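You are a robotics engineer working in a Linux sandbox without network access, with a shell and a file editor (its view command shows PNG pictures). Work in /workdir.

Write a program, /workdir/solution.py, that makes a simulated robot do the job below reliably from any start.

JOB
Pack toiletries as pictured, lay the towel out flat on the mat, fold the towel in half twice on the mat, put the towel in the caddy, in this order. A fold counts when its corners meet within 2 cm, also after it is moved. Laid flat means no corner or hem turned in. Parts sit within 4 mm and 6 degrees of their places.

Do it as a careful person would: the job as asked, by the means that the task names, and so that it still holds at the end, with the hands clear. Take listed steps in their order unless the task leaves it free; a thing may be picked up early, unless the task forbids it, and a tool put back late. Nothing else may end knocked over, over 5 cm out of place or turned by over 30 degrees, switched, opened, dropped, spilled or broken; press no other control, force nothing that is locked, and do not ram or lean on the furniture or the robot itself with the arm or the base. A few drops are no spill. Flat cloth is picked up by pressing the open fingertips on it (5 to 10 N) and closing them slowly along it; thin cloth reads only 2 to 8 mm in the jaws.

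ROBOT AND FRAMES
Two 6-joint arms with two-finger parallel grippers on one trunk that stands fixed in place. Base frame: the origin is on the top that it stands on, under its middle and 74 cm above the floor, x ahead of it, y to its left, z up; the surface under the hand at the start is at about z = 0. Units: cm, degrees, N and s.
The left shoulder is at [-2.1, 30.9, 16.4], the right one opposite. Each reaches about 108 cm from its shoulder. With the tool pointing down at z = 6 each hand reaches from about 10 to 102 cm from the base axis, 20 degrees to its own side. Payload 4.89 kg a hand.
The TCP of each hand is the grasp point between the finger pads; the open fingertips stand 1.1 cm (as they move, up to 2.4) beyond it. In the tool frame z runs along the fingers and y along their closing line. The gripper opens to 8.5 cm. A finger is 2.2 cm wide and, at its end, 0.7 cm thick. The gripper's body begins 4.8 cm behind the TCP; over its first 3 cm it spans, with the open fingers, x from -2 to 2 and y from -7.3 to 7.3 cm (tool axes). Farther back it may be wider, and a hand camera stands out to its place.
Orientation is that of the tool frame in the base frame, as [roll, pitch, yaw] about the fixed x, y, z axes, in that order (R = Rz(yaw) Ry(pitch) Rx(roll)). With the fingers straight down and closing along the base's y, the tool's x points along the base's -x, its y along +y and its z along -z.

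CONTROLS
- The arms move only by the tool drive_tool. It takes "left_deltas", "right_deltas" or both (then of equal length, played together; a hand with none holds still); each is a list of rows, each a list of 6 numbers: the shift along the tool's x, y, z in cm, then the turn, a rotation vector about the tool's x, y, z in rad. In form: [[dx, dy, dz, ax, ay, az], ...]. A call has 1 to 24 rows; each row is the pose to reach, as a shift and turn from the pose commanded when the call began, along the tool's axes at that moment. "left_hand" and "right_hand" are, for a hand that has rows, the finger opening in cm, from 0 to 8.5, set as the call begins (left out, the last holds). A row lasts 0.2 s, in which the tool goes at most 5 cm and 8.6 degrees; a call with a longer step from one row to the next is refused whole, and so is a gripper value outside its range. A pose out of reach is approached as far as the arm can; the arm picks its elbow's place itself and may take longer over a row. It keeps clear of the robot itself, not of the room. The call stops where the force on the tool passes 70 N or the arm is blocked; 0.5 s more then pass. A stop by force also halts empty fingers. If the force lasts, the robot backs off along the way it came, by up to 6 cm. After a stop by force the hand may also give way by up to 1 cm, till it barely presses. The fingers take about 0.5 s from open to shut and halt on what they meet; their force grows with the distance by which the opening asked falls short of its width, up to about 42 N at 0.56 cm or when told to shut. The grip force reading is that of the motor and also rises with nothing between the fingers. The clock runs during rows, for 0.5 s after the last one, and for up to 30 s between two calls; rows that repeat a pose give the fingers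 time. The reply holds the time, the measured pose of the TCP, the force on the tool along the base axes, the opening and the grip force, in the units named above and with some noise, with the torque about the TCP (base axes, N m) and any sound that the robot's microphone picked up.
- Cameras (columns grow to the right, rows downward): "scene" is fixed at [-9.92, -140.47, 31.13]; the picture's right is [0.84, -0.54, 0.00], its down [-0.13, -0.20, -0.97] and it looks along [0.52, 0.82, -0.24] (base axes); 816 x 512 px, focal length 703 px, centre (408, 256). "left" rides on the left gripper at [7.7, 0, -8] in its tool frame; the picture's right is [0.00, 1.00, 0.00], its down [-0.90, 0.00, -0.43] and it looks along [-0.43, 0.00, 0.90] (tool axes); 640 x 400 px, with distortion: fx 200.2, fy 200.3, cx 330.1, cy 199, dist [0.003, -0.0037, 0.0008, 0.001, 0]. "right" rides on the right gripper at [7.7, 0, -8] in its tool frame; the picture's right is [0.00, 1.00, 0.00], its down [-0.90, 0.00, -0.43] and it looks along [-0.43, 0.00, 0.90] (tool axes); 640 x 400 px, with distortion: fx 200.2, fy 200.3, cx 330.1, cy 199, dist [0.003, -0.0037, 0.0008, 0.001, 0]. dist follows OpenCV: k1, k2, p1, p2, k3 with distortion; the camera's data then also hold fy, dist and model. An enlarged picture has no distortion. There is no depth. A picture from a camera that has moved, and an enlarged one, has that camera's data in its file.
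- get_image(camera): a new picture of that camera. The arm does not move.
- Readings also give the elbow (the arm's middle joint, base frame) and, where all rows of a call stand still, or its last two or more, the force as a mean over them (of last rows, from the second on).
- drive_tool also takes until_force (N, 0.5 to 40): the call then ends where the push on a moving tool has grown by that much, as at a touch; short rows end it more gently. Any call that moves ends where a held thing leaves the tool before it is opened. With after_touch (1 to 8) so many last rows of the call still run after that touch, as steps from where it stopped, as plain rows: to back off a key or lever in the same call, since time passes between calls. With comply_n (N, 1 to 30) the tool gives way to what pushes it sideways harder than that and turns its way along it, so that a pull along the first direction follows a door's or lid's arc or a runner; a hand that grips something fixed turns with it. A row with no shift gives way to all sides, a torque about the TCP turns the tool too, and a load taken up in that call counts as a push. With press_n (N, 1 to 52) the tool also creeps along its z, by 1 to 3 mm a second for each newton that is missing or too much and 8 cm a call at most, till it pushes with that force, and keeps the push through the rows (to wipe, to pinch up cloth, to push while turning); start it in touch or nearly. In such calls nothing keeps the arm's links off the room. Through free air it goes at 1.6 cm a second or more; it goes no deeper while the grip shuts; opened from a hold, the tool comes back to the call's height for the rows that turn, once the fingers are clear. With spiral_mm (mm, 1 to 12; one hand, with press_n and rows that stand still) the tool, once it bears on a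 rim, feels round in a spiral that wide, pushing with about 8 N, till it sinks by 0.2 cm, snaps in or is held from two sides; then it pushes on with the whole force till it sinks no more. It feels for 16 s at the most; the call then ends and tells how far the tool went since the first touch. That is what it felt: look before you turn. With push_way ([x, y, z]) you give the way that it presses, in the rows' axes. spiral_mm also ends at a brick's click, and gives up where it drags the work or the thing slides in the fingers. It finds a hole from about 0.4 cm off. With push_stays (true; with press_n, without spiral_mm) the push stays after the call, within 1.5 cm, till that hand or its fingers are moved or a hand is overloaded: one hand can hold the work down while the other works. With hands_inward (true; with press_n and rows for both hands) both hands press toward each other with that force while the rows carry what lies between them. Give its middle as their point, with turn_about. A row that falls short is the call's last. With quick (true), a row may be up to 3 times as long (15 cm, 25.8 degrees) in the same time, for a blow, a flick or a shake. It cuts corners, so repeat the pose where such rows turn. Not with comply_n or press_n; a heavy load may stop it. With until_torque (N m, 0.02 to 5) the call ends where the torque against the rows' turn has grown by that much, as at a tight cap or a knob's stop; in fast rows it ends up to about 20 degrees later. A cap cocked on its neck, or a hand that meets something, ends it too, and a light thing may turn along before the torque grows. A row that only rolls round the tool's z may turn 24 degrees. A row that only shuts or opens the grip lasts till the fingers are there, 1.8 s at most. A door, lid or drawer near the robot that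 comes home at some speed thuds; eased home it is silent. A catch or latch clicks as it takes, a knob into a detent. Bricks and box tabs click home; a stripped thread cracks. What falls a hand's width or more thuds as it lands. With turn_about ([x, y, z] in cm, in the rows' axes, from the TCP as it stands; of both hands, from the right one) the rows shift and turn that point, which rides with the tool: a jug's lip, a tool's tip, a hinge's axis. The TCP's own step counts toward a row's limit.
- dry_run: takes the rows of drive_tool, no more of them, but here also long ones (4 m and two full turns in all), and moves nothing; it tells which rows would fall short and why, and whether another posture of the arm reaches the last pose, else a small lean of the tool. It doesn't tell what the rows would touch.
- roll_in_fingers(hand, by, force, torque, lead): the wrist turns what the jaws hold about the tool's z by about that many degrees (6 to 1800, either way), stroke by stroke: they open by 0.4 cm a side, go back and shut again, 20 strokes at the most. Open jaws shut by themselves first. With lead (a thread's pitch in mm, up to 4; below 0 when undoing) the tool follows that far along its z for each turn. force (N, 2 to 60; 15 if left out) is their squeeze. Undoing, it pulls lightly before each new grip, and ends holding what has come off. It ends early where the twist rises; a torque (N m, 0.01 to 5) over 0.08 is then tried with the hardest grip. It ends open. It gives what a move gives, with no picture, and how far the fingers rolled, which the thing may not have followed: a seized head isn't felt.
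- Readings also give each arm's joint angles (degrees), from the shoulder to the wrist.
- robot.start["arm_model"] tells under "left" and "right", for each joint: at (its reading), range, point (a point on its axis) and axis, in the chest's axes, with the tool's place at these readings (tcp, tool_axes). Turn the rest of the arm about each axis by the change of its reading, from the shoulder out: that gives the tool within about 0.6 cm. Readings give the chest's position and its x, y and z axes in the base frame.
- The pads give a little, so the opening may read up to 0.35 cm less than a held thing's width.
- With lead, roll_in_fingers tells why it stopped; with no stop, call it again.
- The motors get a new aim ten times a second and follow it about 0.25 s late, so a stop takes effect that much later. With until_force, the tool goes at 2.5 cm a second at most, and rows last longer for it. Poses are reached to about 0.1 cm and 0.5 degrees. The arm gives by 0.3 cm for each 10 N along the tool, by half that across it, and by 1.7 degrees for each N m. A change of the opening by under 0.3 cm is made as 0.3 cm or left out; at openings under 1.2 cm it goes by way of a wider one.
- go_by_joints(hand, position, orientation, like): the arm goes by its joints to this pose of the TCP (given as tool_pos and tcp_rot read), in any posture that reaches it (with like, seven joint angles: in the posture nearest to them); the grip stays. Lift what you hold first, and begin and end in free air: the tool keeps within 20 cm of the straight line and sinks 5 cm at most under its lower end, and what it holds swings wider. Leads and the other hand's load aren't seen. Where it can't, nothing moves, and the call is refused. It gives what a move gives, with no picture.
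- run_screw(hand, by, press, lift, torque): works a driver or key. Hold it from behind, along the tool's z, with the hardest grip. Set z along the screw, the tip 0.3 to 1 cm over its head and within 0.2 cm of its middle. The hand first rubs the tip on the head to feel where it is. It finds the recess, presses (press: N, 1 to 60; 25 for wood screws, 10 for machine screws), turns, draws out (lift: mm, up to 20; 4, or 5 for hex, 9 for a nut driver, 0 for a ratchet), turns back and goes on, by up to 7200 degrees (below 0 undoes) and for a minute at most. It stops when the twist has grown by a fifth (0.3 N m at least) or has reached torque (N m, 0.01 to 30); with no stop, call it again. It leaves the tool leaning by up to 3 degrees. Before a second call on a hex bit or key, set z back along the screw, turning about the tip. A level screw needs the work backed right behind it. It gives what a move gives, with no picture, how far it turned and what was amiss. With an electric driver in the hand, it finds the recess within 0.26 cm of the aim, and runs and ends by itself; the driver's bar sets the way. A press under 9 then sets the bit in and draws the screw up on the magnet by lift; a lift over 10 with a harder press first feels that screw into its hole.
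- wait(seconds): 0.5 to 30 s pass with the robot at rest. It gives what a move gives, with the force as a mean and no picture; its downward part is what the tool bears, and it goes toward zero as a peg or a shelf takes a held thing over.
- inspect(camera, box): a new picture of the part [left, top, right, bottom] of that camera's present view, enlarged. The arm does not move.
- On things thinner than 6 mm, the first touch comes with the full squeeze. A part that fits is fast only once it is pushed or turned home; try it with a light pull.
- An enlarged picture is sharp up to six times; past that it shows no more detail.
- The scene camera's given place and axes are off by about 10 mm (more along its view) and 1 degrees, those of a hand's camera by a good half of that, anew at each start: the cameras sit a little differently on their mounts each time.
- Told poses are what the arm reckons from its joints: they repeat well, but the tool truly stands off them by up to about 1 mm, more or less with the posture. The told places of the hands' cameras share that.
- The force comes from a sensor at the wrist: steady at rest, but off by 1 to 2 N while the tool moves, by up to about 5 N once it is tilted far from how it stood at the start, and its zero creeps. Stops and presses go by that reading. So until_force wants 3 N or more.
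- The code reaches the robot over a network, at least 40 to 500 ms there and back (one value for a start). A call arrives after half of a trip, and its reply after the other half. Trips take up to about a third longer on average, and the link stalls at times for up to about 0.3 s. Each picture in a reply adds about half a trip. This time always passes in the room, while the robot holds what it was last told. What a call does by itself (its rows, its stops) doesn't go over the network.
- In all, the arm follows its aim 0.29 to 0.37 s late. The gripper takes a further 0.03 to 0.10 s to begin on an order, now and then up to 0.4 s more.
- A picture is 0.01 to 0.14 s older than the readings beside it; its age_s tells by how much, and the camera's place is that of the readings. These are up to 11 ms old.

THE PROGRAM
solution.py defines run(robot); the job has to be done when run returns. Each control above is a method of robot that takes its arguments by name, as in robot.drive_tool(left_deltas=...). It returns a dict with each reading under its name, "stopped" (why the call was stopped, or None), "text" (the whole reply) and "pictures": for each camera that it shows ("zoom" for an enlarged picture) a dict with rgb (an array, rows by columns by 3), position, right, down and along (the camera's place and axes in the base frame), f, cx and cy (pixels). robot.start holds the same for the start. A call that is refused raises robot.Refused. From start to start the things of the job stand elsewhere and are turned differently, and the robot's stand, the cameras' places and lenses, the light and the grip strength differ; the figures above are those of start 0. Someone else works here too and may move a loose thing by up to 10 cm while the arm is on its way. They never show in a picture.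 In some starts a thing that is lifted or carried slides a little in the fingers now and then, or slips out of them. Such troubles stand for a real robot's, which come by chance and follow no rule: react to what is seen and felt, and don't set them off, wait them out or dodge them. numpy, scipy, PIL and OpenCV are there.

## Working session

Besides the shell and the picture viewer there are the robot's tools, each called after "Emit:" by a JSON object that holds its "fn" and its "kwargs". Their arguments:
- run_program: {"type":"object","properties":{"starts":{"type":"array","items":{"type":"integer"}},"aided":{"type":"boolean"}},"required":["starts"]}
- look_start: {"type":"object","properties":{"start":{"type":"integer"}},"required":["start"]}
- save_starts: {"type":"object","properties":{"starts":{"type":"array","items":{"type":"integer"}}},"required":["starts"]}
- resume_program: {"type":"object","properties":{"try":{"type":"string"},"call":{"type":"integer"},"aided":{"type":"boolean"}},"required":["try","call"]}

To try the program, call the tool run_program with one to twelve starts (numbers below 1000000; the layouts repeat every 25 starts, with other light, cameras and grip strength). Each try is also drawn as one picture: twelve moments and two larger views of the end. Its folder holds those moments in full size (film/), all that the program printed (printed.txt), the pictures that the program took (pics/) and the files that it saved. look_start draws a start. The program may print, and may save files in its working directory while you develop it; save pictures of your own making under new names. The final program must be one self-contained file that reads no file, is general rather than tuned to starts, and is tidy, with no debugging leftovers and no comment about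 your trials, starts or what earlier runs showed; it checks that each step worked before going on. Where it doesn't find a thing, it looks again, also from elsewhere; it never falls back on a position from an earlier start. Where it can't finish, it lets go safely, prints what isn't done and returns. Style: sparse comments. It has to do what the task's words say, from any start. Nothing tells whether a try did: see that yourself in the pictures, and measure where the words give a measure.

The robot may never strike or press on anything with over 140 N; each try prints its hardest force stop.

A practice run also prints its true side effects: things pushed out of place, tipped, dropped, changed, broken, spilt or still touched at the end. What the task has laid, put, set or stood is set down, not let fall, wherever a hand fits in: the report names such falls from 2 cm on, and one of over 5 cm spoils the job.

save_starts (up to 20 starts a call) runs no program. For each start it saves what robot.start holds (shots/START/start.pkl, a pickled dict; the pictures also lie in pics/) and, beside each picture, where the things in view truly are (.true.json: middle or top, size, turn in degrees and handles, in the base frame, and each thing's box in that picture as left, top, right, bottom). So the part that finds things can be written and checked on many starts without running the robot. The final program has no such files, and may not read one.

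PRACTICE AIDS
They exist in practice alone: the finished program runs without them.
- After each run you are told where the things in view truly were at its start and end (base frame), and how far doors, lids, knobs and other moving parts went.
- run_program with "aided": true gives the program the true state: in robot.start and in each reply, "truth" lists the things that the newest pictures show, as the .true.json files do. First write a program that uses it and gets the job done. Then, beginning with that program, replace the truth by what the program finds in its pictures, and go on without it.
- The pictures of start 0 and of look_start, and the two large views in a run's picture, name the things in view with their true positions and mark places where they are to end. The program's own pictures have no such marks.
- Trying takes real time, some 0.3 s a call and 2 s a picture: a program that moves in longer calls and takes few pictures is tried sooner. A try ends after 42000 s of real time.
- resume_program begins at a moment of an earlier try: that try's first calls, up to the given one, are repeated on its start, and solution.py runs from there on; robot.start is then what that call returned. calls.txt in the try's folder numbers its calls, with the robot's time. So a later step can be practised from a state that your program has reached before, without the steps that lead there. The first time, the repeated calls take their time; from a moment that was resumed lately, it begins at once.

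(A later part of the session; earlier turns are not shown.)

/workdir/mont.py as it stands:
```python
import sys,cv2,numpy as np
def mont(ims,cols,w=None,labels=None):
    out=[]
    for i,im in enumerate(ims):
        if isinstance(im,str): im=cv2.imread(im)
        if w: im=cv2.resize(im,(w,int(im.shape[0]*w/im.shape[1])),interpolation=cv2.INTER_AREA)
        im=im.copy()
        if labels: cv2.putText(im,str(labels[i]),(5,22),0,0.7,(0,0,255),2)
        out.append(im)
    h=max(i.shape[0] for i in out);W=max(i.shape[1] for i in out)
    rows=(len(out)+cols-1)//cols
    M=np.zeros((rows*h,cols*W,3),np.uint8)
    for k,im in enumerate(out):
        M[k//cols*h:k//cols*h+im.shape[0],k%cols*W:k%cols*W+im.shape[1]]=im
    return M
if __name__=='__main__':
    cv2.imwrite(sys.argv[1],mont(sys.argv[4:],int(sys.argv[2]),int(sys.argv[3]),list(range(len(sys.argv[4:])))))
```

```bash
cd /workdir && cat src/d_towel.py
```

```text
# ---------------------------------------------------------------- the towel

CORNERS = np.array([(-1, 1), (-1, -1), (1, -1), (1, 1)])


class Towel:
    """The towel as one picture shows it. Places are (x, y) in a frame that lies on the table."""

    def __init__(self, view, base, level=0.5):
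        self.view, self.base, self.level = view, base, level
        self.area = self.patch()
        self.stripes = self.area & view.mask(TEAL)
        expect(self.area.any())

    def patch(self):
        """The teal stripes and the white between them, which is brighter and warmer than the mat."""
        view = self.view
        teal = view.mask(TEAL) & view.silhouette([block(56, 90, 0, 0)], frame(30.5, self.base[1, 3] + 8))
        away = cv2.distanceTransform(1 - teal, cv2.DIST_L2, 3)
        whiteness = cv2.GaussianBlur(view.log @ np.float32([2, 1, -2]), (0, 0), 0.8)
        plain = view.neutral & (view.hand == 0) & (away > 3)
        expect((plain & (away < 12)).sum() > 100)
        bright = np.percentile(whiteness[plain & (away < 12)], 85)
        dark = np.percentile(whiteness[plain & (away < 70)], 25)
        white = view.neutral & (whiteness > bright - np.clip(0.55 * (bright - dark), 0.3, 0.7))
        blend = (away < 5) & (abs(wrap(view.hue - TEAL.hue)) < TEAL.spread) & (view.saturation > 0.28)
        mask = cv2.morphologyEx(teal | (white | blend) & (view.hand == 0), cv2.MORPH_CLOSE, np.ones((7, 7)))
        count, labels = cv2.connectedComponents(opened(mask, 15))
        shares = np.bincount(labels[teal > 0], minlength=count)
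        core = ((labels > 0) & (shares[labels] > 0.1 * teal.sum())).astype(np.uint8)
        return opened(mask & cv2.dilate(core, np.ones((15, 15))), 3)

    def centred(self):
        """The same in the towel's own frame, without white things that lie next to it."""
        pixels = np.argwhere(opened(self.stripes, 7))[:, ::-1]
        expect(len(pixels) > 100)
        (x, y), sides, yaw = cv2.minAreaRect(self.view.ground(pixels, 0)[:, :2].astype(np.float32))
        self.base = nearest_turn(frame(x, y, 0, yaw + 90 * np.argmin(sides)), heading(self.base))
        self.area &= self.view.silhouette([block(min(sides) + 2.5, max(sides) + 10, 0, 0)], self.base)
        self.level = (0.5, 1.0, 1.8)[self.folds]
        corners = self.corners
        self.base = self.base @ frame(*corners.mean(0), 0, bearing(CORNERS[:, 1] @ corners) - 90)
        return self

    def is_cut_off(self):
        return self.area.sum() > self.area[1:-1, 1:-1].sum()

    def outline(self, level=None):
        contours, _ = cv2.findContours(self.area, cv2.RETR_EXTERNAL, cv2.CHAIN_APPROX_NONE)
        return apply(inv(self.base), self.view.ground(np.vstack(contours)[:, 0], level or self.level))[:, :2]

    def corner(self, ahead, left):
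        points = self.outline()
        return points[np.argmax(points @ (ahead, left))]

    @property
    def corners(self):
        return np.array([self.corner(*signs) for signs in CORNERS])

    @property
    def ends(self):
        return norm(self.corners[[0, 1]] - self.corners[[3, 2]], axis=1)

    @property
    def edges(self):
        return norm(self.corners[[0, 3]] - self.corners[[1, 2]], axis=1)

    @property
    def folds(self):
        return 0 if self.ends.max() > 20 else 1 if self.edges.max() > 35 else 2

    def width(self, left):
        """During the first fold: from a near corner to the crease, just inside the towel's end."""
        inward = (self.corner(-1, left) - self.outline(1.2)) * (-1, left)
        return inward[abs(inward[:, 1] - 4) < 2, 0].max(initial=0)

    def crease(self, left):
        """Folded once: how far ahead the crease runs near one end."""
        x, y = self.outline().T
        return np.median(x[(x > 3) & (abs(y - 17.5 * left) < 2)])

    def shortfall(self):
        """During the second fold: by how much the upper half will end short, told by its first stripe."""
        across, along = np.arange(2, 5), np.arange(27, 10, -0.05)
        grid = np.stack(np.meshgrid(across, along, [2.8]), -1)[:, :, 0] + (*self.corner(-1, -1), 0)
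        cloth, teal = (self.view.sample(mask, apply(self.base, grid)).sum(1) > 1 for mask in (self.area, self.stripes))
        crease, stripe = along[np.argmax(cloth)], along[1 + np.argmax(teal[:-1] > teal[1:])]
        return 1.32 * (stripe - 17.8) - 0.65 * (crease - 21.8)

    def from_above(self, image):
        """The image around the towel, a millimetre to the pixel; rows run along y."""
        grid = np.meshgrid(np.arange(-20, 20, 0.1), np.arange(-28, 28, 0.1), [self.level], indexing="ij")
        return self.view.sample(image, apply(self.base, np.stack(grid, -1)[:, :, 0]))

    def bare_end(self):
        """Folded twice: how much of the lower half's white end shows beyond the upper half's teal one."""
        white, teal = (self.from_above(mask)[160:240].argmax(1) for mask in (self.area, self.stripes))
        return np.percentile(teal - white, 90) / 10

    def tuck(self):
        """How far left a hem or corner is turned in, if any is: there the stripes' edges don't run straight."""
        inner = cv2.erode(self.from_above(self.area), np.ones((31 + 10 * self.folds, 31))) > 0
        stripes = self.from_above(self.view.log[..., 1] - self.view.log[..., 0])
        across, along = np.abs(np.gradient(cv2.GaussianBlur(stripes, (0, 0), 1.5)))
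        edges = inner & (np.hypot(across, along) > 0.04)
        note("jog", 100 * (edges & (across > 0.7 * along)).sum() / (1 + edges.sum()))
        _, jogs = np.nonzero(edges & (across > 0.7 * along))
        return np.median(jogs) / 10 - 28 if len(jogs) > 0.02 * edges.sum() else None


def arc(start, end, height):
    """Points along a half ellipse."""
    angles = np.linspace(0, np.pi, 21)[1:, None]
    return start + np.subtract(end, start) * (1 - np.cos(angles)) / 2 + np.sin(angles) * (0, 0, height)


def lower_tip(base, x, z, lean, opening=1.5):
    """A hand that leans out along a frame's x, its lower fingertip at this place in the frame."""
    return base @ frame(x, 0, z, 0, lean) @ tool(-opening / 2, 0, tip_reach(opening), 90)


class Folder:
    """Lays the towel on the mat, folds it twice and puts it in the caddy.

    Points are those of the fingertips, in the frame that the towel had at the last overview.
    """

    LEANING_REACH = 9.0

    def __init__(self, rig, packer):
        self.rig, self.packer = rig, packer
        self.mat = self.towel = self.near = self.far = None

    def run(self):
        self.calibrate_left(self.find_mat())
        arms = (self.rig.left, self.rig.right)
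        self.near, self.far = arms if self.mat[1, 3] > 2 else arms[::-1]
        for turn in range(14):
            try:
                if self.advance(self.overview(), turn):
                    return
            except Setback:
                note("SETBACK", where())
                self.let_go()
        raise Unfinished("the towel would not lie as it should")

    def advance(self, towel, turn):
        """Takes the step that the towel's state calls for; tells whether it is in the caddy."""
        ends, edges, tuck = towel.ends, towel.edges, towel.tuck()
        note("sides", ends, edges, tuck, inv(self.mat) @ towel.base)
        if towel.folds == 0:
            note("STAGE flat")
            if self.slide_to(3, 1.8, 3):
                pass
            elif ends.min() > 26.3 and edges.min() > 42.3 and tuck is None:
                self.fold_once()
            else:
                self.smooth()
        elif towel.folds == 1:
            note("STAGE once")
            if self.slide_to(-1.5, 4.5, 10):
                pass
            elif tuck is not None and abs(tuck) > 11:
                self.spread_corner(self.rig.left if tuck > 0 else self.rig.right)
            elif tuck is not None:
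                self.turn_hem_out(towel.corners, 3 * (turn % 2))
            elif ends.max() < 15 and edges.max() < 46.3:
                self.fold_twice()
            else:
                raise Unfinished("the corners of the first fold don't meet")
        else:
            note("STAGE twice", towel.bare_end())
            if tuck is not None or towel.bare_end() > 2.5:
                self.turn_end_out(towel.corner(-1, -1), 6.5)
            elif ends.max() < 17 and edges.max() < 25:
                return self.stow()
            else:
                raise Unfinished("the corners of the second fold don't meet")
        return False

    # finding

    def find_mat(self):
        """Finds the mat with the right hand's camera; returns the view that shows it."""
        arm = self.rig.right
        for y in (min(self.packer.caddy[1, 3] + 55, 5), -30, 0, -55):
            arm.travel(tool(40, y, 32), 22, opening=8.5)
            view = arm.look()
            for rough, sighting in view.candidates(MAT):
                self.mat = fit([sighting], nearest_turn(rough @ frame(yaw=90), 0), ON_LEVEL)
                if sighting.agreement(self.mat) > 0.8 and sighting.misfit(self.mat) < 2:
                    note("mat", self.mat)
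                    return view
        raise Unfinished("the mat was not found")

    def calibrate_left(self, right_view):
        arm = self.rig.left
        self.park(self.rig.right)
        for y in (self.mat[1, 3], self.mat[1, 3] - 3):
            views = [right_view]
            for pose in (tool(42, y + 20, 16, -90), tool(41, y + 4, 26), tool(42, y + 2, 22, 70)):
                arm.travel(pose, 26)
                views.append(arm.look())
            _, gap = calibrate(arm, views, {MAT: self.mat})
            note("left calibrated", gap)
            if gap < 2.5:
                return
            arm.mount = np.eye(4)
        raise Unfinished("the left hand's camera did not show the mat clearly")

    def park(self, arm):
        y = self.mat[1, 3]
        arm.travel(tool(36, max(y + 50, 45), 32) if arm.side > 0 else tool(40, min(y - 45, -45), 28), 26)

    def overview(self):
        self.park(self.far)
        middle = self.mat @ frame(0, 4)
        for _ in range(3):
            self.near.travel(tool(np.clip(middle[0, 3] + 3, 33, 45), middle[1, 3], 28), 22, opening=8.5)
            self.towel = Towel(self.near.look(spot(middle)), self.mat).centred()
            if not self.towel.is_cut_off():
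                break
            middle = self.towel.base
        return self.towel

    def look(self, arm):
        return Towel(arm.look(), self.towel.base, self.towel.level)

    def look_closely(self, arm, signs):
        """A corner's place as seen from where the hand is; it must lie where the overview showed it."""
        corner = self.look(arm).corner(*signs)
        note("closely", corner, corner - self.towel.corner(*signs))
        expect(norm(corner - self.towel.corner(*signs)) < 1.5)
        return corner

    # moving

    def tips(self, arm, point, turn, opening):
        """With a turn of 90 the jaws close along x and the camera is on the outer side."""
        return arm.within_reach(self.towel.base @ tool(*point, -turn * arm.side)) @ frame(z=-tip_reach(opening))

    def approach(self, points, turn, opening):
        for arm in (self.near, self.far):
            if arm in points:
                arm.travel(self.tips(arm, points[arm], turn, opening), 22, opening=opening)

    def move(self, ways, turn, opening, step=4.0):
        """Moves the fingertips of each hand through its points, all hands together."""
        poses = {arm: [self.tips(arm, point, turn, opening) for point in way] for arm, way in ways.items()}
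        paths = {arm: arm.path(*way, way[-1], step=step) for arm, way in poses.items()}
        expect(self.rig.drive(paths, opening=opening or None))

    def touch(self, places, level, turn, opening):
        ways = {arm: [(*place, level + 4), (*place, level + 1.2)] for arm, place in places.items()}
        self.move(ways, turn, opening, 3)
        for arm in places:
            arm.move(shifted(arm.pose, z=-3), step=0.4, until_force=3.5)

    def lift(self, arms, by):
        return self.rig.drive({arm: arm.path(*[shifted(arm.pose, z=by)] * 2) for arm in arms})

    @property
    def bite(self):
        """The opening from which a pinch takes all layers."""
        return 6 if self.towel.folds else 4.8

    def pinch(self, places, turn):
        """Presses the open fingertips on the cloth and closes them along it."""
        self.touch(places, self.towel.level, turn, self.bite)
        self.rig.drive({arm: [arm.pose] * 2 for arm in places}, opening=0, press_n=7)
        self.lift(places, 0.6)
        if not self.has_all_layers(places):
            self.spread(places, self.bite)
            raise Setback

    def has_all_layers(self, arms):
        return all(arm.opening > (0.29, 0.63)[self.towel.folds] for arm in arms)

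    def spread(self, arms, opening):
        """Undoes a pinch: the fingertips open while they press on the cloth."""
        for share in (0, 0.4, 0.7, 1):
            self.rig.drive({arm: [arm.pose] * 4 for arm in arms}, opening=share * opening, press_n=7)

    def let_go(self):
        arms = (self.near, self.far)
        self.rig.drive({arm: [arm.pose] for arm in arms}, opening=4.8)
        self.lift(arms, 4)

    # laying out

    def slide_to(self, ahead, slack, skew):
        """Unless the towel lies about there on the mat, both hands draw it there."""
        goal = self.mat @ frame(ahead, 0.5)
        if apart(goal, self.towel.base) < slack and abs(heading(goal) - heading(self.towel.base)) < skew:
            return False
        left = 13 if self.towel.folds else 7
        self.draw({self.rig.left: (0, left), self.rig.right: (0, left - 26.5)}, goal, 90)
        return True

    def draw(self, places, goal, turn):
        """Slides the towel to the goal under fingertips that press on it."""
        shift = goal @ inv(self.towel.base)
        self.approach({arm: (*place, 7) for arm, place in places.items()}, turn, 7.5)
        self.touch(places, self.towel.level, turn, 7.5)
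        self.rig.drive({arm: arm.path(*[shift @ arm.pose] * 2, step=1.2) for arm in places}, press_n=5)
        self.lift(places, 5)

    def smooth(self):
        """Strokes from the middle out past the corners, just above the cloth."""
        arms = (self.near, self.far)
        self.approach({arm: (0, 11 * arm.side, 6) for arm in arms}, 0, 1.5)
        for ahead in (-1, 1):
            stroke = np.array([(3, 11, 4), (3, 11, 0.9), (14, 22, 0.9), (14, 22, 4)])
            self.move({arm: stroke * (ahead * arm.side, arm.side, 1) for arm in arms}, 0, 1.5, 1.5)

    # folding

    def fold_once(self):
        """Both hands bring the far corners onto the near ones, a little to the right of them:
        the second fold shifts the inner layers back."""
        towel, arms = self.towel, (self.near, self.far)
        self.approach({arm: (*towel.corner(1, arm.side) - (6, 7 * arm.side), 5) for arm in arms}, 90, self.bite)
        grips = {arm: self.look_closely(arm, (1, arm.side)) - (2.75, 2.4 * arm.side) for arm in arms}
        self.pinch(grips, 90)
        along_ends = unit(CORNERS[:, 0] @ towel.corners)
        holds = {self.rig.left: 6.1 * along_ends - (0, 2.83), self.rig.right: 7.05 * along_ends + (0, 1.76)}

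        def aim(arm, hand):
            held = self.look(arm)
            corner, width = held.corner(-1, arm.side), held.width(arm.side)
            note("WIDTH", arm.name[0], hand - corner, width)
            goal = corner + holds[arm]
            return corner, goal + (0.6 * (hand[0] - 2 * (width - 13.5) - goal[0]), 0)

        ends = {arm: towel.corner(-1, arm.side) + holds[arm] + (2, 0) for arm in arms}
        corners = self.bring_over(grips, ends, aim, 90, (0.8, 3.1, 6))
        self.let_go()
        self.turn_hem_out([corners[self.rig.left], corners[self.rig.right]])

    def fold_twice(self):
        """One hand brings the left end onto the right one."""
        towel, arm = self.towel, self.near
        self.approach({arm: (*towel.corner(-1, 1) + (7, -4.2), 6)}, 0, self.bite)
        grip = (towel.crease(1) - 6.7, self.look_closely(arm, (-0.4, 1))[1] - 4.2)
        self.pinch({arm: grip}, 0)
        ahead = towel.crease(-1) - 6.93 - towel.corner(-1, -1)[0]

        def aim(arm, hand):
            held = self.look(arm)
            corner = held.corner(-1, -1)
            note("WIDTH", hand - corner, held.shortfall())
            return corner, corner + (ahead, np.clip(hand[1] - corner[1] - 0.85 * held.shortfall(), 8, 12.5))

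        corners = self.bring_over({arm: grip}, {arm: towel.corner(-1, -1) + (ahead, 12.4)}, aim, 0, (1.2, 5.1, 9))
        self.let_go()
        self.turn_end_out(corners[arm])

    def bring_over(self, grips, ends, aim, turn, heights):
        """Swings the held edge over and swings again till the crease lies right.

        aim tells, for a hand at a place, the corner that it goes to and where the hand should be.
        """
        low, high, bow = heights
        ways = {arm: arc((*grips[arm], low), (*end, high), bow) for arm, end in ends.items()}
        self.move(ways, turn, 0)
        if not self.has_all_layers(ways):
            self.move({arm: [*way[::-1], (*grips[arm], low)] for arm, way in ways.items()}, turn, 0)
            self.spread(ways, self.bite)
            raise Setback
        for _ in range(5):
            aims = {arm: aim(arm, way[-1, :2]) for arm, way in ways.items()}
            shifts = {arm: np.append(aims[arm][1] - way[-1, :2], 0) for arm, way in ways.items()}
            error = max(map(norm, shifts.values()))
            if error > 5:
                break
            back = 7 if error > 0.35 else 1
            self.move({arm: [*way[:-back - 1:-1], *way[-back:] + shifts[arm]] for arm, way in ways.items()}, turn, 0)
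            ways = {arm: way + shifts[arm] for arm, way in ways.items()}
            if back == 1:
                break
        return {arm: corner for arm, (corner, _) in aims.items()}

    def turn_hem_out(self, corners, inset=0):
        """A hem that was pinched from above falls back on the fold; the fingers catch its edge and lift it over."""
        stroke = [(11.3, 7), (11.3, 2.3), (10.3, 1.5), (6.8, 1.5), (5.5, 2.4), (4, 2.9), (0.5, 2.9), (0.5, 6)]
        starts = {self.rig.left: corners[0] - (0, 7.7 + inset), self.rig.right: corners[1] + (0, 6.5 + inset)}
        self.rake({arm: [(x + ahead, y, z) for ahead, z in stroke] for arm, (x, y) in starts.items()}, 0, 8)

    def spread_corner(self, arm):
        """A pinch may leave a kink that no stroke opens; it is spread from behind, toward the corner."""
        x, y = self.towel.corner(-1, arm.side) + (6, -4.5 * arm.side)
        if arm is self.far:
            self.park(self.near)
        self.rake({arm: [(x + 3, y, 6), (x + 3, y, 2.2), (x, y, 1.9), (x, y, 1.3)]}, 125, 0)
        self.spread([arm], 5.5)
        self.lift([arm], 5)

    def turn_end_out(self, corner, opening=2.5):
        stroke = [(17, 8), (15.5, 3), (9, 2.8), (6.5, 3.8), (3, 4), (3, 8)]
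        self.rake({self.near: [(*corner + (6.7, left), z) for left, z in stroke]}, 90, opening)

    def rake(self, ways, turn, opening):
        if any(arm.pose[2, 3] > 16 for arm in ways):
            self.approach({arm: way[0] for arm, way in ways.items()}, turn, opening)
        self.move({arm: way[:1] for arm, way in ways.items()}, turn, opening)
        self.move(ways, turn, opening, 0.9)

    # stowing

    def stow(self):
        """Hanging would shift the layers, so the right hand leads the towel into the bay by its crease."""
        arm, place, settled = self.rig.right, self.towel.base, False
        self.park(self.rig.left)
        for _ in range(8):
            middle = self.bay if apart(place, self.bay) < 10 else place
            arm.travel(arm.within_reach(middle @ tool(0, 1, 19, 90)), opening=7.5)
            view = arm.look()
            if apart(place, self.bay) < 15:
                self.packer.follow_caddy(view)
            self.towel = Towel(view, place).centred()
            if self.towel.folds < 2:
                raise Unfinished("the towel has come unfolded")
            place = self.towel.base
            distance, skew = apart(place, self.bay), norm(turn_between(place, self.bay))
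            note("STAGE stow", inv(self.bay) @ place, self.towel.corners, REL("seen", place))
            if settled and distance < 1.3 and skew < 8:
                note("STAGE stowed")
                return True
            if distance < 9 and skew < 45:
                place, settled = self.bay, True
                self.draw({arm: (0, 0)}, place, 90)
            elif place[1, 3] > self.LEANING_REACH:
                place = frame(34, self.LEANING_REACH - 1.5, 0, 5)
                self.draw({arm: (0, 0)}, place, 90)
            else:
                if self.take_crease():
                    place = self.lead_in()
                arm.stay(2, opening=4)
                arm.move(arm.pose @ frame(z=-6), step=1)
        raise Unfinished("the towel would not go into the caddy")

    @property
    def bay(self):
        return self.packer.caddy @ frame(-4.7, 0, 0, -90)

    def take_crease(self):
        """Gets one finger under the round crease and shuts the other on it; tells whether four layers are held."""
        arm, outline = self.rig.right, self.towel.outline()
        crease = self.towel.base @ frame(0, outline[abs(outline[:, 0]) < 1.5, 1].max(), 0, 90)
        arm.travel(lower_tip(crease, 3, 3, 45, 6), 9, opening=6)
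        arm.move(lower_tip(crease, 1, 0.65, 45, 6), lower_tip(crease, -1.6, 0.65, 45, 6), step=0.4)
        for opening, *place in ((4, -1.6, 0.8, 45), (2.5, -1.8, 1, 38), (0, -2.2, 1.3, 25)):
            arm.move(lower_tip(crease, *place, max(opening, 1.5)), opening=opening)
        arm.move(lower_tip(crease, -2.5, 3, 25), step=0.4)
        note(REL(f"pinched {arm.opening}", self.towel.base))
        return arm.opening > 0.7

    def lead_in(self):
        """The towel's open end stays down like a sledge: it is swung round, drawn over the rim and swung square.
        Returns about where the towel lies in the end."""
        arm, sledge = self.rig.right, self.towel.base @ frame(0, -4.5, 0, 90)
        for share, lean in ((0.35, 25), (1, 0)):
            goal = self.packer.caddy @ frame(-7.8, yaw=6)
            way = spot(goal) - spot(sledge)
            swing = [frame(*spot(sledge), yaw) for yaw in np.linspace(heading(sledge), bearing(way), 3)]
            sledge = shifted(swing[-1], *share * way)
            if not self.lead([*swing, sledge], lean):
                break
            note(REL(f"led {share}", sledge @ frame(yaw=-90)))
            if share < 1:
                self.packer.follow_caddy(arm.look())
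                note("caddy", self.packer.caddy)
        else:
            self.lead([sledge, goal], 0)
        crease = frame(*apply(arm.pose, (0, 0, tip_reach(1)))[:2], 0, heading(arm.pose) - 90)
        arm.move(arm.within_reach(lower_tip(crease, 2.7, 3.8, 10)), step=1)
        return crease @ frame(-5, yaw=-90)

    def lead(self, stops, lean):
        """Takes the sledge through these poses while the hand comes upright from its lean."""
        arm = self.rig.right
        way = [pose for a, b in zip(stops, stops[1:]) for pose in line(a, b, 1.4)]
        return arm.move(*(arm.within_reach(lower_tip(pose, 12, 8.5, max(0, lean - 2 * row)))
                          for row, pose in enumerate(way)), step=1.7)
```

```bash
cd /workdir && P=runs/133_start616/pics; python3 mont.py tmp/m.jpg 4 480 $P/161_zoom.png $P/165_zoom.png $P/167_zoom.png $P/179_zoom.png $P/182_zoom.png $P/183_zoom.png $P/191_zoom.png $P/192_zoom.png $P/194_zoom.png $P/195_zoom.png $P/206_zoom.png $P/208_zoom.png $P/214_zoom.png $P/217_zoom.png $P/219_zoom.png $P/229_zoom.png $P/237_zoom.png $P/240_zoom.png $P/250_zoom.png $P/258_zoom.png $P/265_zoom.png $P/267_zoom.png $P/270_zoom.png; sed -n 130,235p runs/133_start616/calls.txt | cut -c1-150
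```

```text
130 245.1 s drive_tool
131 245.2 s inspect
132 248.6 s drive_tool
133 248.7 s inspect
134 250.4 s drive_tool
135 253.7 s drive_tool
136 253.9 s inspect
137 255.9 s drive_tool
138 256.0 s inspect
139 260.7 s drive_tool
140 265.6 s drive_tool
141 266.9 s drive_tool
142 268.6 s drive_tool
143 270.3 s drive_tool
144 273.4 s drive_tool
145 274.7 s drive_tool
146 279.4 s drive_tool
147 283.9 s drive_tool
148 284.0 s inspect
149 289.1 s drive_tool
150 294.0 s drive_tool
151 294.1 s inspect
152 294.4 s inspect
153 296.0 s drive_tool
154 297.6 s drive_tool
155 299.3 s drive_tool
156 301.8 s drive_tool
157 302.9 s drive_tool
158 307.8 s drive_tool
159 308.0 s inspect
160 308.2 s inspect
161 312.0 s drive_tool
162 312.1 s inspect
163 312.4 s inspect
164 313.8 s drive_tool
165 316.6 s drive_tool
166 317.9 s drive_tool
167 321.4 s drive_tool
168 326.9 s drive_tool
169 328.0 s drive_tool
170 333.0 s drive_tool
171 335.9 s drive_tool
172 336.0 s inspect
173 339.2 s drive_tool
174 339.4 s inspect
175 340.8 s drive_tool
176 342.5 s drive_tool
177 344.8 s drive_tool
178 345.9 s drive_tool
179 350.8 s drive_tool
180 351.0 s inspect
181 354.8 s drive_tool
182 354.9 s inspect
183 358.7 s drive_tool
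184 358.8 s inspect
185 360.2 s drive_tool
186 361.4 s drive_tool
187 362.6 s drive_tool
188 366.1 s drive_tool
189 371.6 s drive_tool
190 373.2 s drive_tool
191 374.9 s drive_tool
192 379.2 s drive_tool
193 379.3 s inspect
194 383.8 s drive_tool
195 384.9 s drive_tool
196 390.4 s drive_tool
197 391.9 s drive_tool
198 393.4 s drive_tool
199 397.5 s drive_tool
200 397.6 s inspect
201 401.7 s drive_tool
202 405.8 s drive_tool
203 406.0 s inspect
204 410.4 s drive_tool
205 414.3 s drive_tool
206 415.4 s drive_tool
207 416.5 s drive_tool
208 417.8 s drive_tool
209 419.5 s drive_tool
210 425.0 s drive_tool
211 429.6 s drive_tool
212 429.7 s inspect
213 434.9 s drive_tool
214 439.6 s drive_tool
215 441.7 s drive_tool
216 443.1 s drive_tool
217 445.4 s drive_tool
218 449.3 s drive_tool
219 449.4 s inspect
220 451.7 s drive_tool
221 453.0 s drive_tool
222 454.6 s drive_tool
223 456.6 s drive_tool
224 457.9 s drive_tool
225 459.8 s drive_tool
226 459.9 s inspect
227 463.8 s drive_tool
228 463.9 s inspect
229 465.9 s drive_tool
230 466.1 s inspect
231 468.6 s drive_tool
232 469.7 s drive_tool
```

View /workdir/tmp/m.jpg

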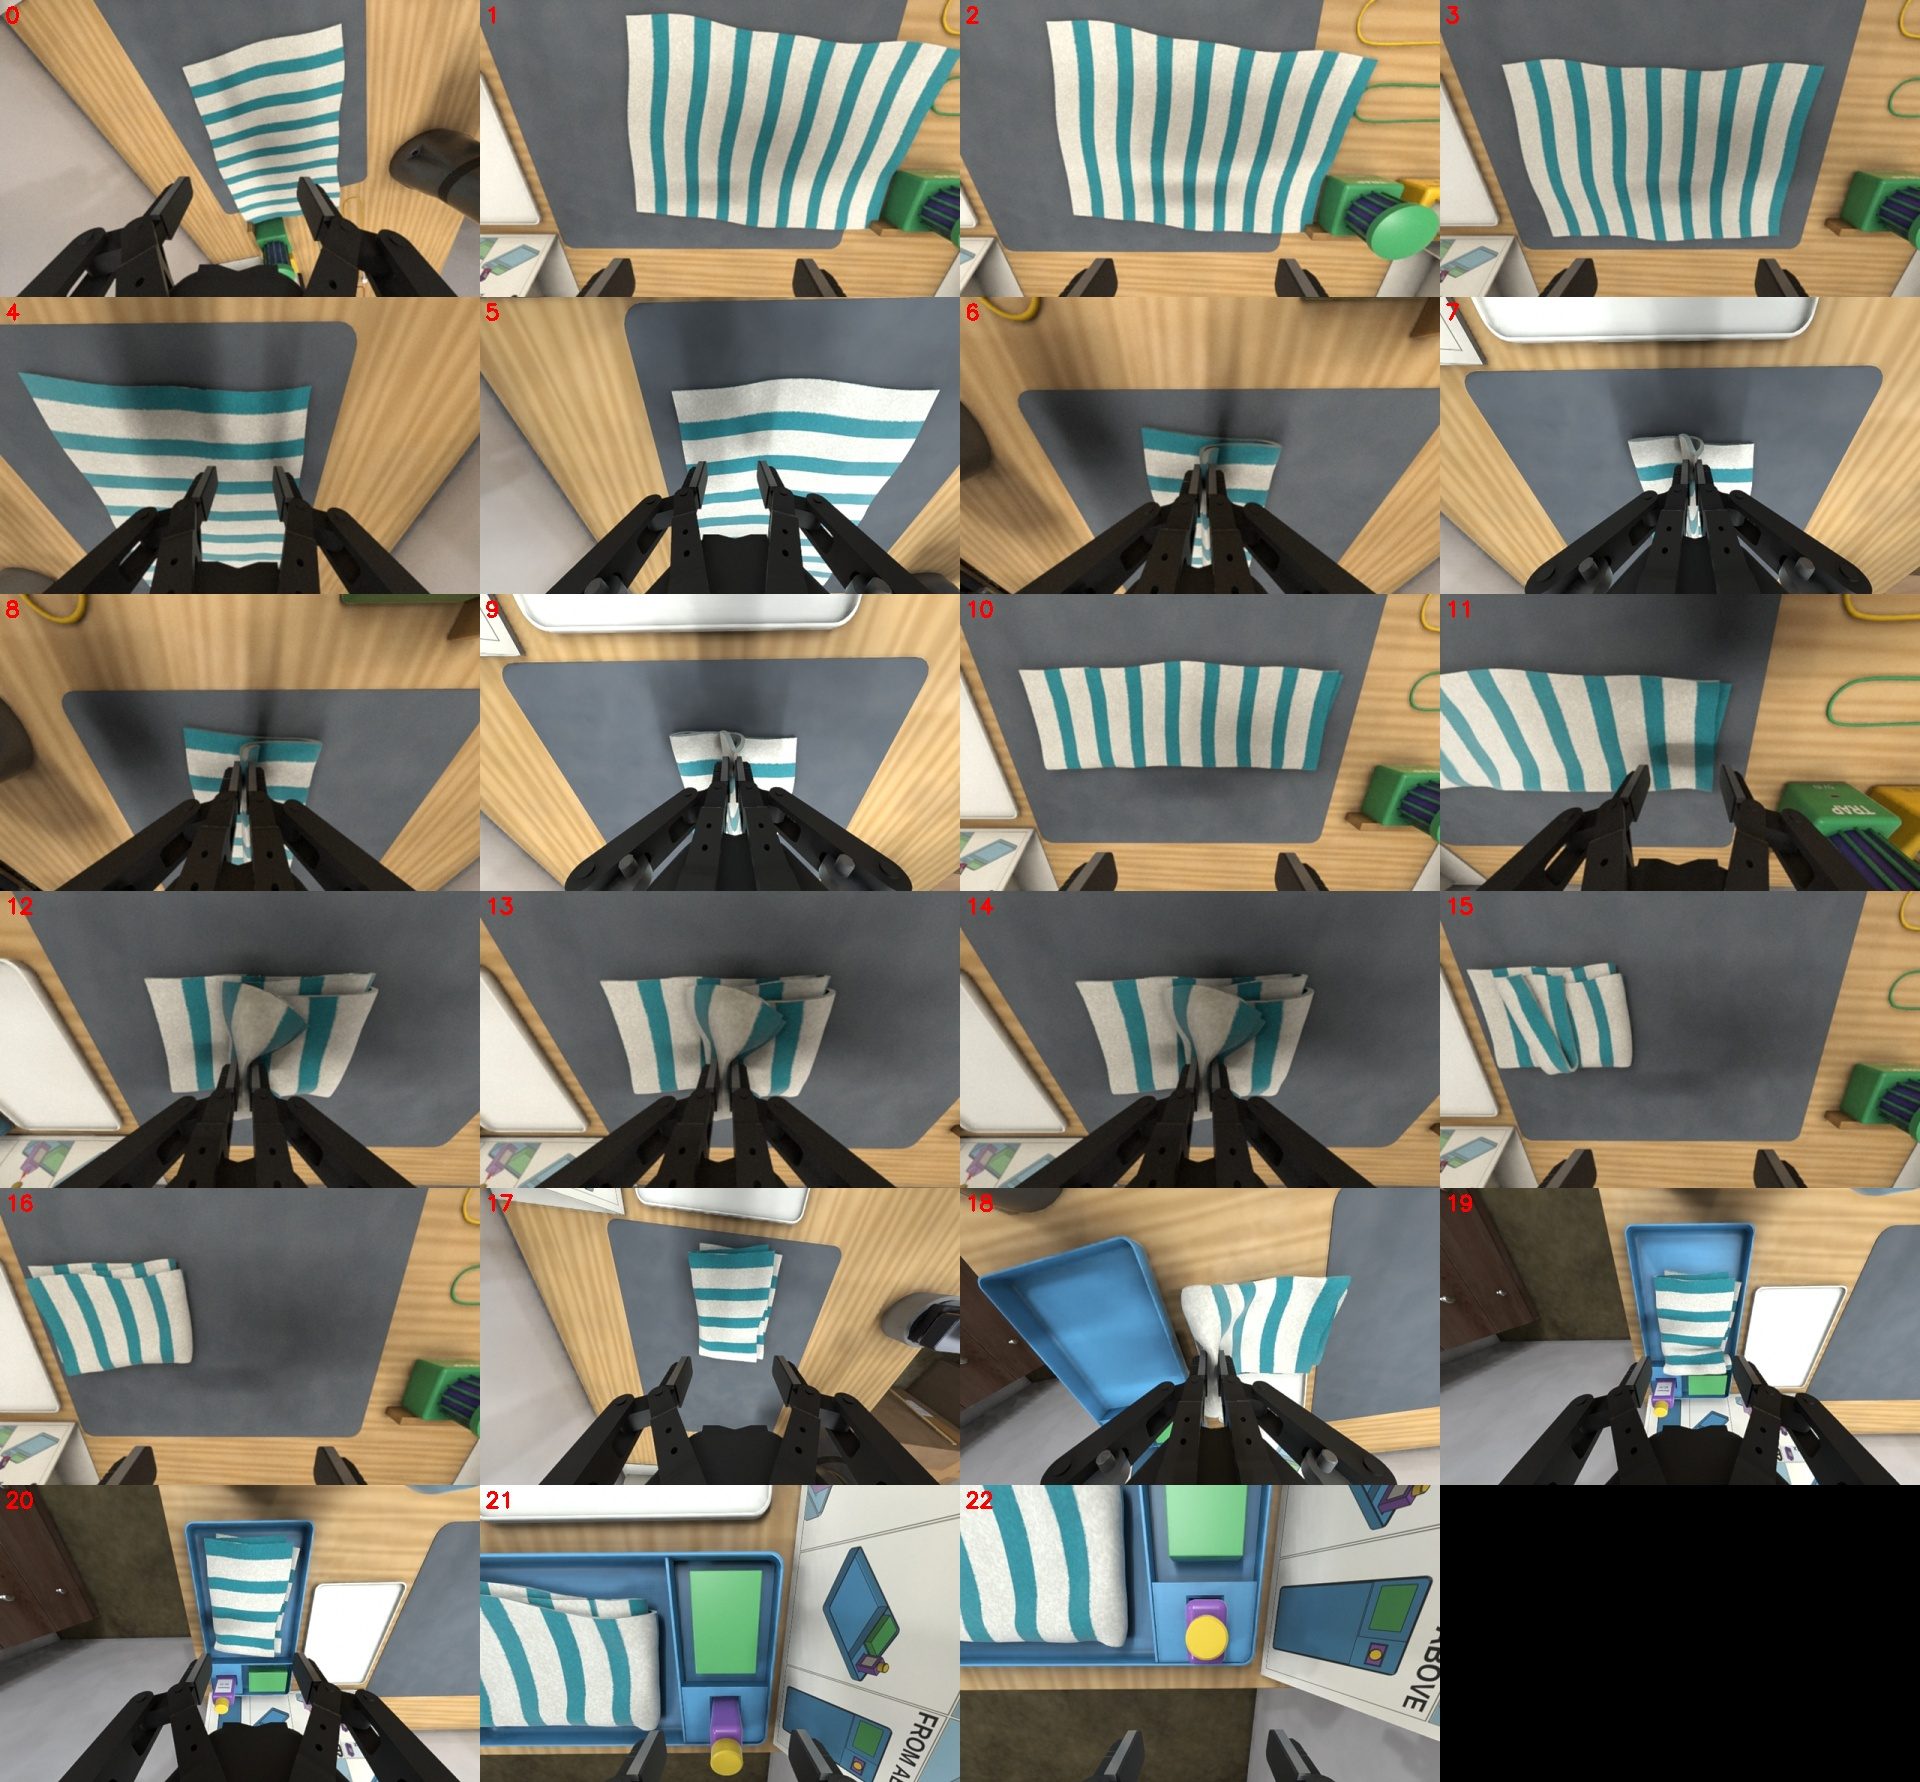

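```bash
cd /workdir && cat src/z_dev.py; echo -----; cat tmp/x8.py; echo -----; cat tmp/pl.py; echo ----; cat build.sh; echo ----; cat ed.py; echo; cat v.sh lg.sh s2.py
```

```text
# ================================================================ dev harness
import pickle, sys, traceback
np.set_printoptions(precision=2, suppress=True, linewidth=250)
_log = open('log.txt', 'w')
def _fmt(a):
    if isinstance(a, np.ndarray) and a.shape == (4, 4): return f'{np.r_[spot(a), heading(a)]}'
    if isinstance(a, (float, np.floating)): return f'{a:.2f}'
    return str(a).replace('\n', '')
def note(*a): print('  #', *map(_fmt, a), file=_log, flush=True)
def where(): return [f'{f.name}:{f.line[:50]}' for f in traceback.extract_tb(sys.exc_info()[2]) if f.name != 'expect'][-1]
_WATCH = ('caddy', 'soap dish', 'pink soap', 'soap dish lid', 'travel shampoo', 'shampoo cap', 'towel', 'white toiletry tray', 'caddy leaflet', 'mosquito trap', 'emergency lantern', 'charging chart')
class _Spy:
    def __init__(s, robot): s._r = robot; s.start = robot.start; s.Refused = robot.Refused; s.n = 0; s.T = {}; s.truth = robot.start.get('truth'); s.all = {}
    def __getattr__(s, name):
        f = getattr(s._r, name)
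        def call(**kw):
            rep = f(**kw); s.n += 1; s.last = rep
            who = [fr.name for fr in traceback.extract_stack()[:-1] if fr.name not in ('drive', 'move', 'stay', 'travel', '_look', 'look', '<listcomp>', '<dictcomp>')][-1]
            if name == 'drive_tool':
                for h in ('left', 'right'):
                    if h + '_deltas' in kw:
                        o = {k: round(v, 1) for k, v in kw.items() if isinstance(v, (int, float))}
                        snd = [l for l in rep['text'].split('\n') if not l.startswith(('left_', 'right_', 'time_s', 'chest', 'stopped in', 'left joints', 'right joints', 'truth', 'head pan', 'stops so far'))]
                        print(f"{s.n} {who} {h[0]} t={rep['time_s']} p={rep[h+'_tool_pos']} r={rep[h+'_tcp_rot']} F={rep[h+'_contact_force']} o={rep[h+'_opening']} g={rep[h+'_grip_force']} {o or ''} {'STOP ' + rep['stopped'].replace('the force on the tool changed by as much as was asked; the', 'touch' + ' ' * 200)[11:150].strip() if rep['stopped'] else ''} {snd or ''}", file=_log, flush=True)
            if rep.get('truth'):
                s.truth = rep['truth']
                for t in s.truth:
                    if t['name'] in _WATCH and 'centre' in t:
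                        s.all[t['name']] = t
                        v = np.r_[t['centre'], t['yaw'] / 10, t['tilt'] / 10] if 'yaw' in t else np.r_[np.ravel(t['own_corners']), t['top_z']] / 3
                        if t['name'] not in s.T or abs(v - s.T[t['name']]).max() > .05:
                            s.T[t['name']] = v
                            print('      =', t['name'], *((t['centre'], t['yaw'], t['tilt']) if 'yaw' in t else (t['own_corners'], t['top_z'], t['lies_open'])), file=_log, flush=True)
            s.who = who
            return rep
        return call
_plain_look = Arm.look
def _look(self, *a, **k):
    v = _plain_look(self, *a, **k); s = self.rig.robot
    name = f'w{s.n:03d}_{s.who}_{self.name[0]}'
    print(name, file=_log, flush=True)
    pickle.dump(dict(pic=s.last['pictures']['zoom'], truth=list(s.all.values()), mount=self.mount, st={k: x for k, x in self.rig.readings.items() if k not in ('pictures', 'truth')}), open(name + '.pkl', 'wb'))
    return v
Arm.look = _look
_plain_run = run
def run(robot):
    global SPY
    SPY = _Spy(robot)
    try: (globals().get('dev_run') or _plain_run)(SPY)
    except Exception:
        print(traceback.format_exc(), file=_log, flush=True); raise
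def REL(tag, F):
    if 'towel' not in SPY.all: return ''
    c = np.array(SPY.all['towel']['own_corners']); e = apply(inv(F), c)
    print('  # REL', tag, ''.join('(%.1f %.1f)' % tuple(v) for v in (e - e[1])[[0, 2, 3], :2]), '=%.1f' % max(norm((a - b)[:2]) for a in c for b in c), 'c1', e[1].round(1), 'z0', c[0, 2], 'top', SPY.all['towel']['top_z'], file=_log, flush=True); return ''
_fails = [0]
def FAIL(): _fails[0] -= 1; return _fails[0] >= 0
def CAPFIT(packer, held):
    v = View(packer.arm, SPY.last['pictures']['zoom']); pose = packer.arm.pose @ held
    f = fit([v.sighting(CAP, pose)], pose, ON_LEVEL)
    return np.r_[spot(pose), spot(f) - spot(pose)]
-----
def dev_run(robot):
    rig = Rig(robot)
    rig.drive({arm: arm.path(tool(*arm.pose[:2, 3], 38)) for arm in (rig.left, rig.right)})
    rig.left.travel(tool(36, 55, 40))
    p = Packer(rig.right); p.find_caddy()
    f = Folder(rig, p); f.stow = lambda: True
    try: f.run()
    except Unfinished as e: note('material UNFINISHED', e)
-----
exec(open('/workdir/tmp/off.py').read())
import json
def loadpng(path, arm, opening=7.5):
    j=json.load(open(path.replace('.png','.json'))); j['rgb']=cv2.imread(path)[...,::-1]
    cam=frame(*j['position']); cam[:3,:3]=np.transpose([j['right'],j['down'],j['along']])
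    m=np.eye(4); m[:3,3]=7.7,0,-8; m[:3,:3]=np.transpose([[0,1,0],[-.9018,0,-.4321],[-.4321,0,.9018]])
    t=cam@inv(m)
    arm.rig.readings={f'{arm.name}_tool_pos':spot(t),f'{arm.name}_tcp_rot':Rotation.from_matrix(t[:3,:3]).as_euler('xyz',degrees=True),f'{arm.name}_opening':opening}
    return View(arm,j)
def calib(d, arm):
    fs=sorted(glob.glob(d+'/pics/*_zoom.png')); arm.cast=None; arm.mount=np.eye(4)
    v=[loadpng(f,arm,8.5) for f in fs[:4]]
    for g,s in v[0].candidates(CADDY):
        g=fit([s],g,ON_LEVEL)
        if s.agreement(g)>.7: break
    for w in v[1:]: g=fit([w.sighting(CADDY,g)],g,ON_LEVEL)
    found,gap=calibrate(arm,v[1:],{CADDY:g}); return nearest_turn(found[CADDY],0),fs
----
#!/bin/bash
# build.sh [extra.py]: dev build;  build.sh final: without notes and harness
cd /workdir
if [ "$1" = final ]; then cat src/[a-e]_*.py | grep -v '^ *note(' > solution.py; else cat src/[a-e]_*.py src/z_dev.py $1 > solution.py; fi
python3 -m py_compile solution.py; python3 -m pyflakes solution.py 2>/dev/null
----
A,V,P,T,R=['/workdir/src/'+n+'.py' for n in ('a_core','b_vision','c_pack','d_towel','e_run')]
def sub(path, a, b):
    s=open(path).read(); assert s.count(a)==1,(path,a,s.count(a)); open(path,'w').write(s.replace(a,b))
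def between(path, a, b, new):
    s=open(path).read(); i=s.index(a); j=s.index(b,i) if b else len(s); open(path,'w').write(s[:i]+new+s[j:])

#!/bin/bash
# v.sh RUN_startN PATTERN LINES : log from first match
f=runs/$1/log.txt; n=$(grep -n "$2" $f | head -1 | cut -d: -f1)
sed -n "$n,\$p" $f | grep -v "look_down_on r\| rise r\|# hollow" | sed 's/, /,/g; s/  */ /g; s/until_force/uf/; s/right_hand/h/; s/ F=[^ ]*//; s/ t=[^ ]*//; s/(right hand)//; s/_look_down_on_r//' | cut -c1-${4:-140} | head -$3
#!/bin/bash
# lg.sh RUN FROM TO : compact log between call numbers
awk -v a=$2 -v b=$3 '/^[0-9]+ /{n=$1} /^w[0-9]+/{n=substr($1,2,3)+0} n>=a&&n<=b' runs/$1/log.txt | sed -E "s/\[.head pan[^]]*\].\]//; s/'(right|left)_hand'/h/; s/'until_force'/uf/; s/'press_n'/pn/; s/stopped in row//; s/ +/ /g; s/, /,/g; s/-?180\.0,-?0\.[01],//; s/-?179\.[89],-?0\.[01],//" | cut -c1-${4:-200}
# s2.py RUN: offsets (c0)(c2)(c3) from c1 in the towel's own axes (x toward fold-1 crease, y toward fold-2 crease)
import sys,glob,re,ast,numpy as np
f=lambda v:'(%.1f %.1f)'%tuple(v[:2])
def rot(e,a): a=np.radians(a); return e[:,:2]@np.array([[np.cos(a),-np.sin(a)],[np.sin(a),np.cos(a)]])
for d in sorted(glob.glob('runs/%s_*'%sys.argv[1]),key=lambda s:int(s.split('start')[1].split('_')[0])):
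    out=[d.split('start')[1]+':']; prev=None; c=None; cad=None
    for l in open(d+'/log.txt'):
        m=re.match(r'(\d+) ',l)
        if m: n=m.group(1)
        if l.startswith('      = towel'): c=np.array(ast.literal_eval(l[l.index('[['):l.index(']]')+2])); top=l[l.index(']]')+2:].split()[0]
        if l.startswith('      = caddy ['): cad=ast.literal_eval(l[l.index('['):l.index(']')+1])
        s=None
        if c is not None:
            if '# STAGE once' in l: s=f'once {f(c[3]-c[0])}{f(c[2]-c[1])}'
            m=re.search('# STAGE (twice|stowed)',l)
            if m:
                e=rot(c-c[1],dict(twice=0,stowed=-90)[m.group(1)])
                s=('twice' if 'twice' in l else 'END')+f' {f(e[0])}{f(e[2])}{f(e[3])} ={max(np.linalg.norm((a-b)[:2]) for a in c for b in c):.1f} t{top}'
                if 'stowed' in l: s+=' c1'+f(c[1]-cad)
        elif re.search('STAGE (once|twice|stowed)',l): s=l.split()[2]
        if '# STAGE flat' in l: out.append('f')
        if s and s!=prev: out.append(f'@{n} '+s); prev=s
        elif s: out.append('.')
        if re.search(r'^\d+ pinch',l) and "'press_n'" in l: out.append('p'+re.search(r' o=(\S+)',l).group(1))
        if 'STAGE scooped' in l: out.append('s'+l.split()[3])
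        if 'SETBACK' in l: out.append(f'SB@{n}:'+l.split()[2].split(':')[0])
        if 'UNFINISHED' in l or 'Error' in l: out.append(l.strip()[:70])
        if 'STOP' in l and 'touch' not in l: out.append(f'STOP@{n}')
        if 'out of reach' in l: out.append(f'REACH@{n}')
        if '# TAG' in l: out.append(l.split('TAG')[1].strip())
    print(*out)
```

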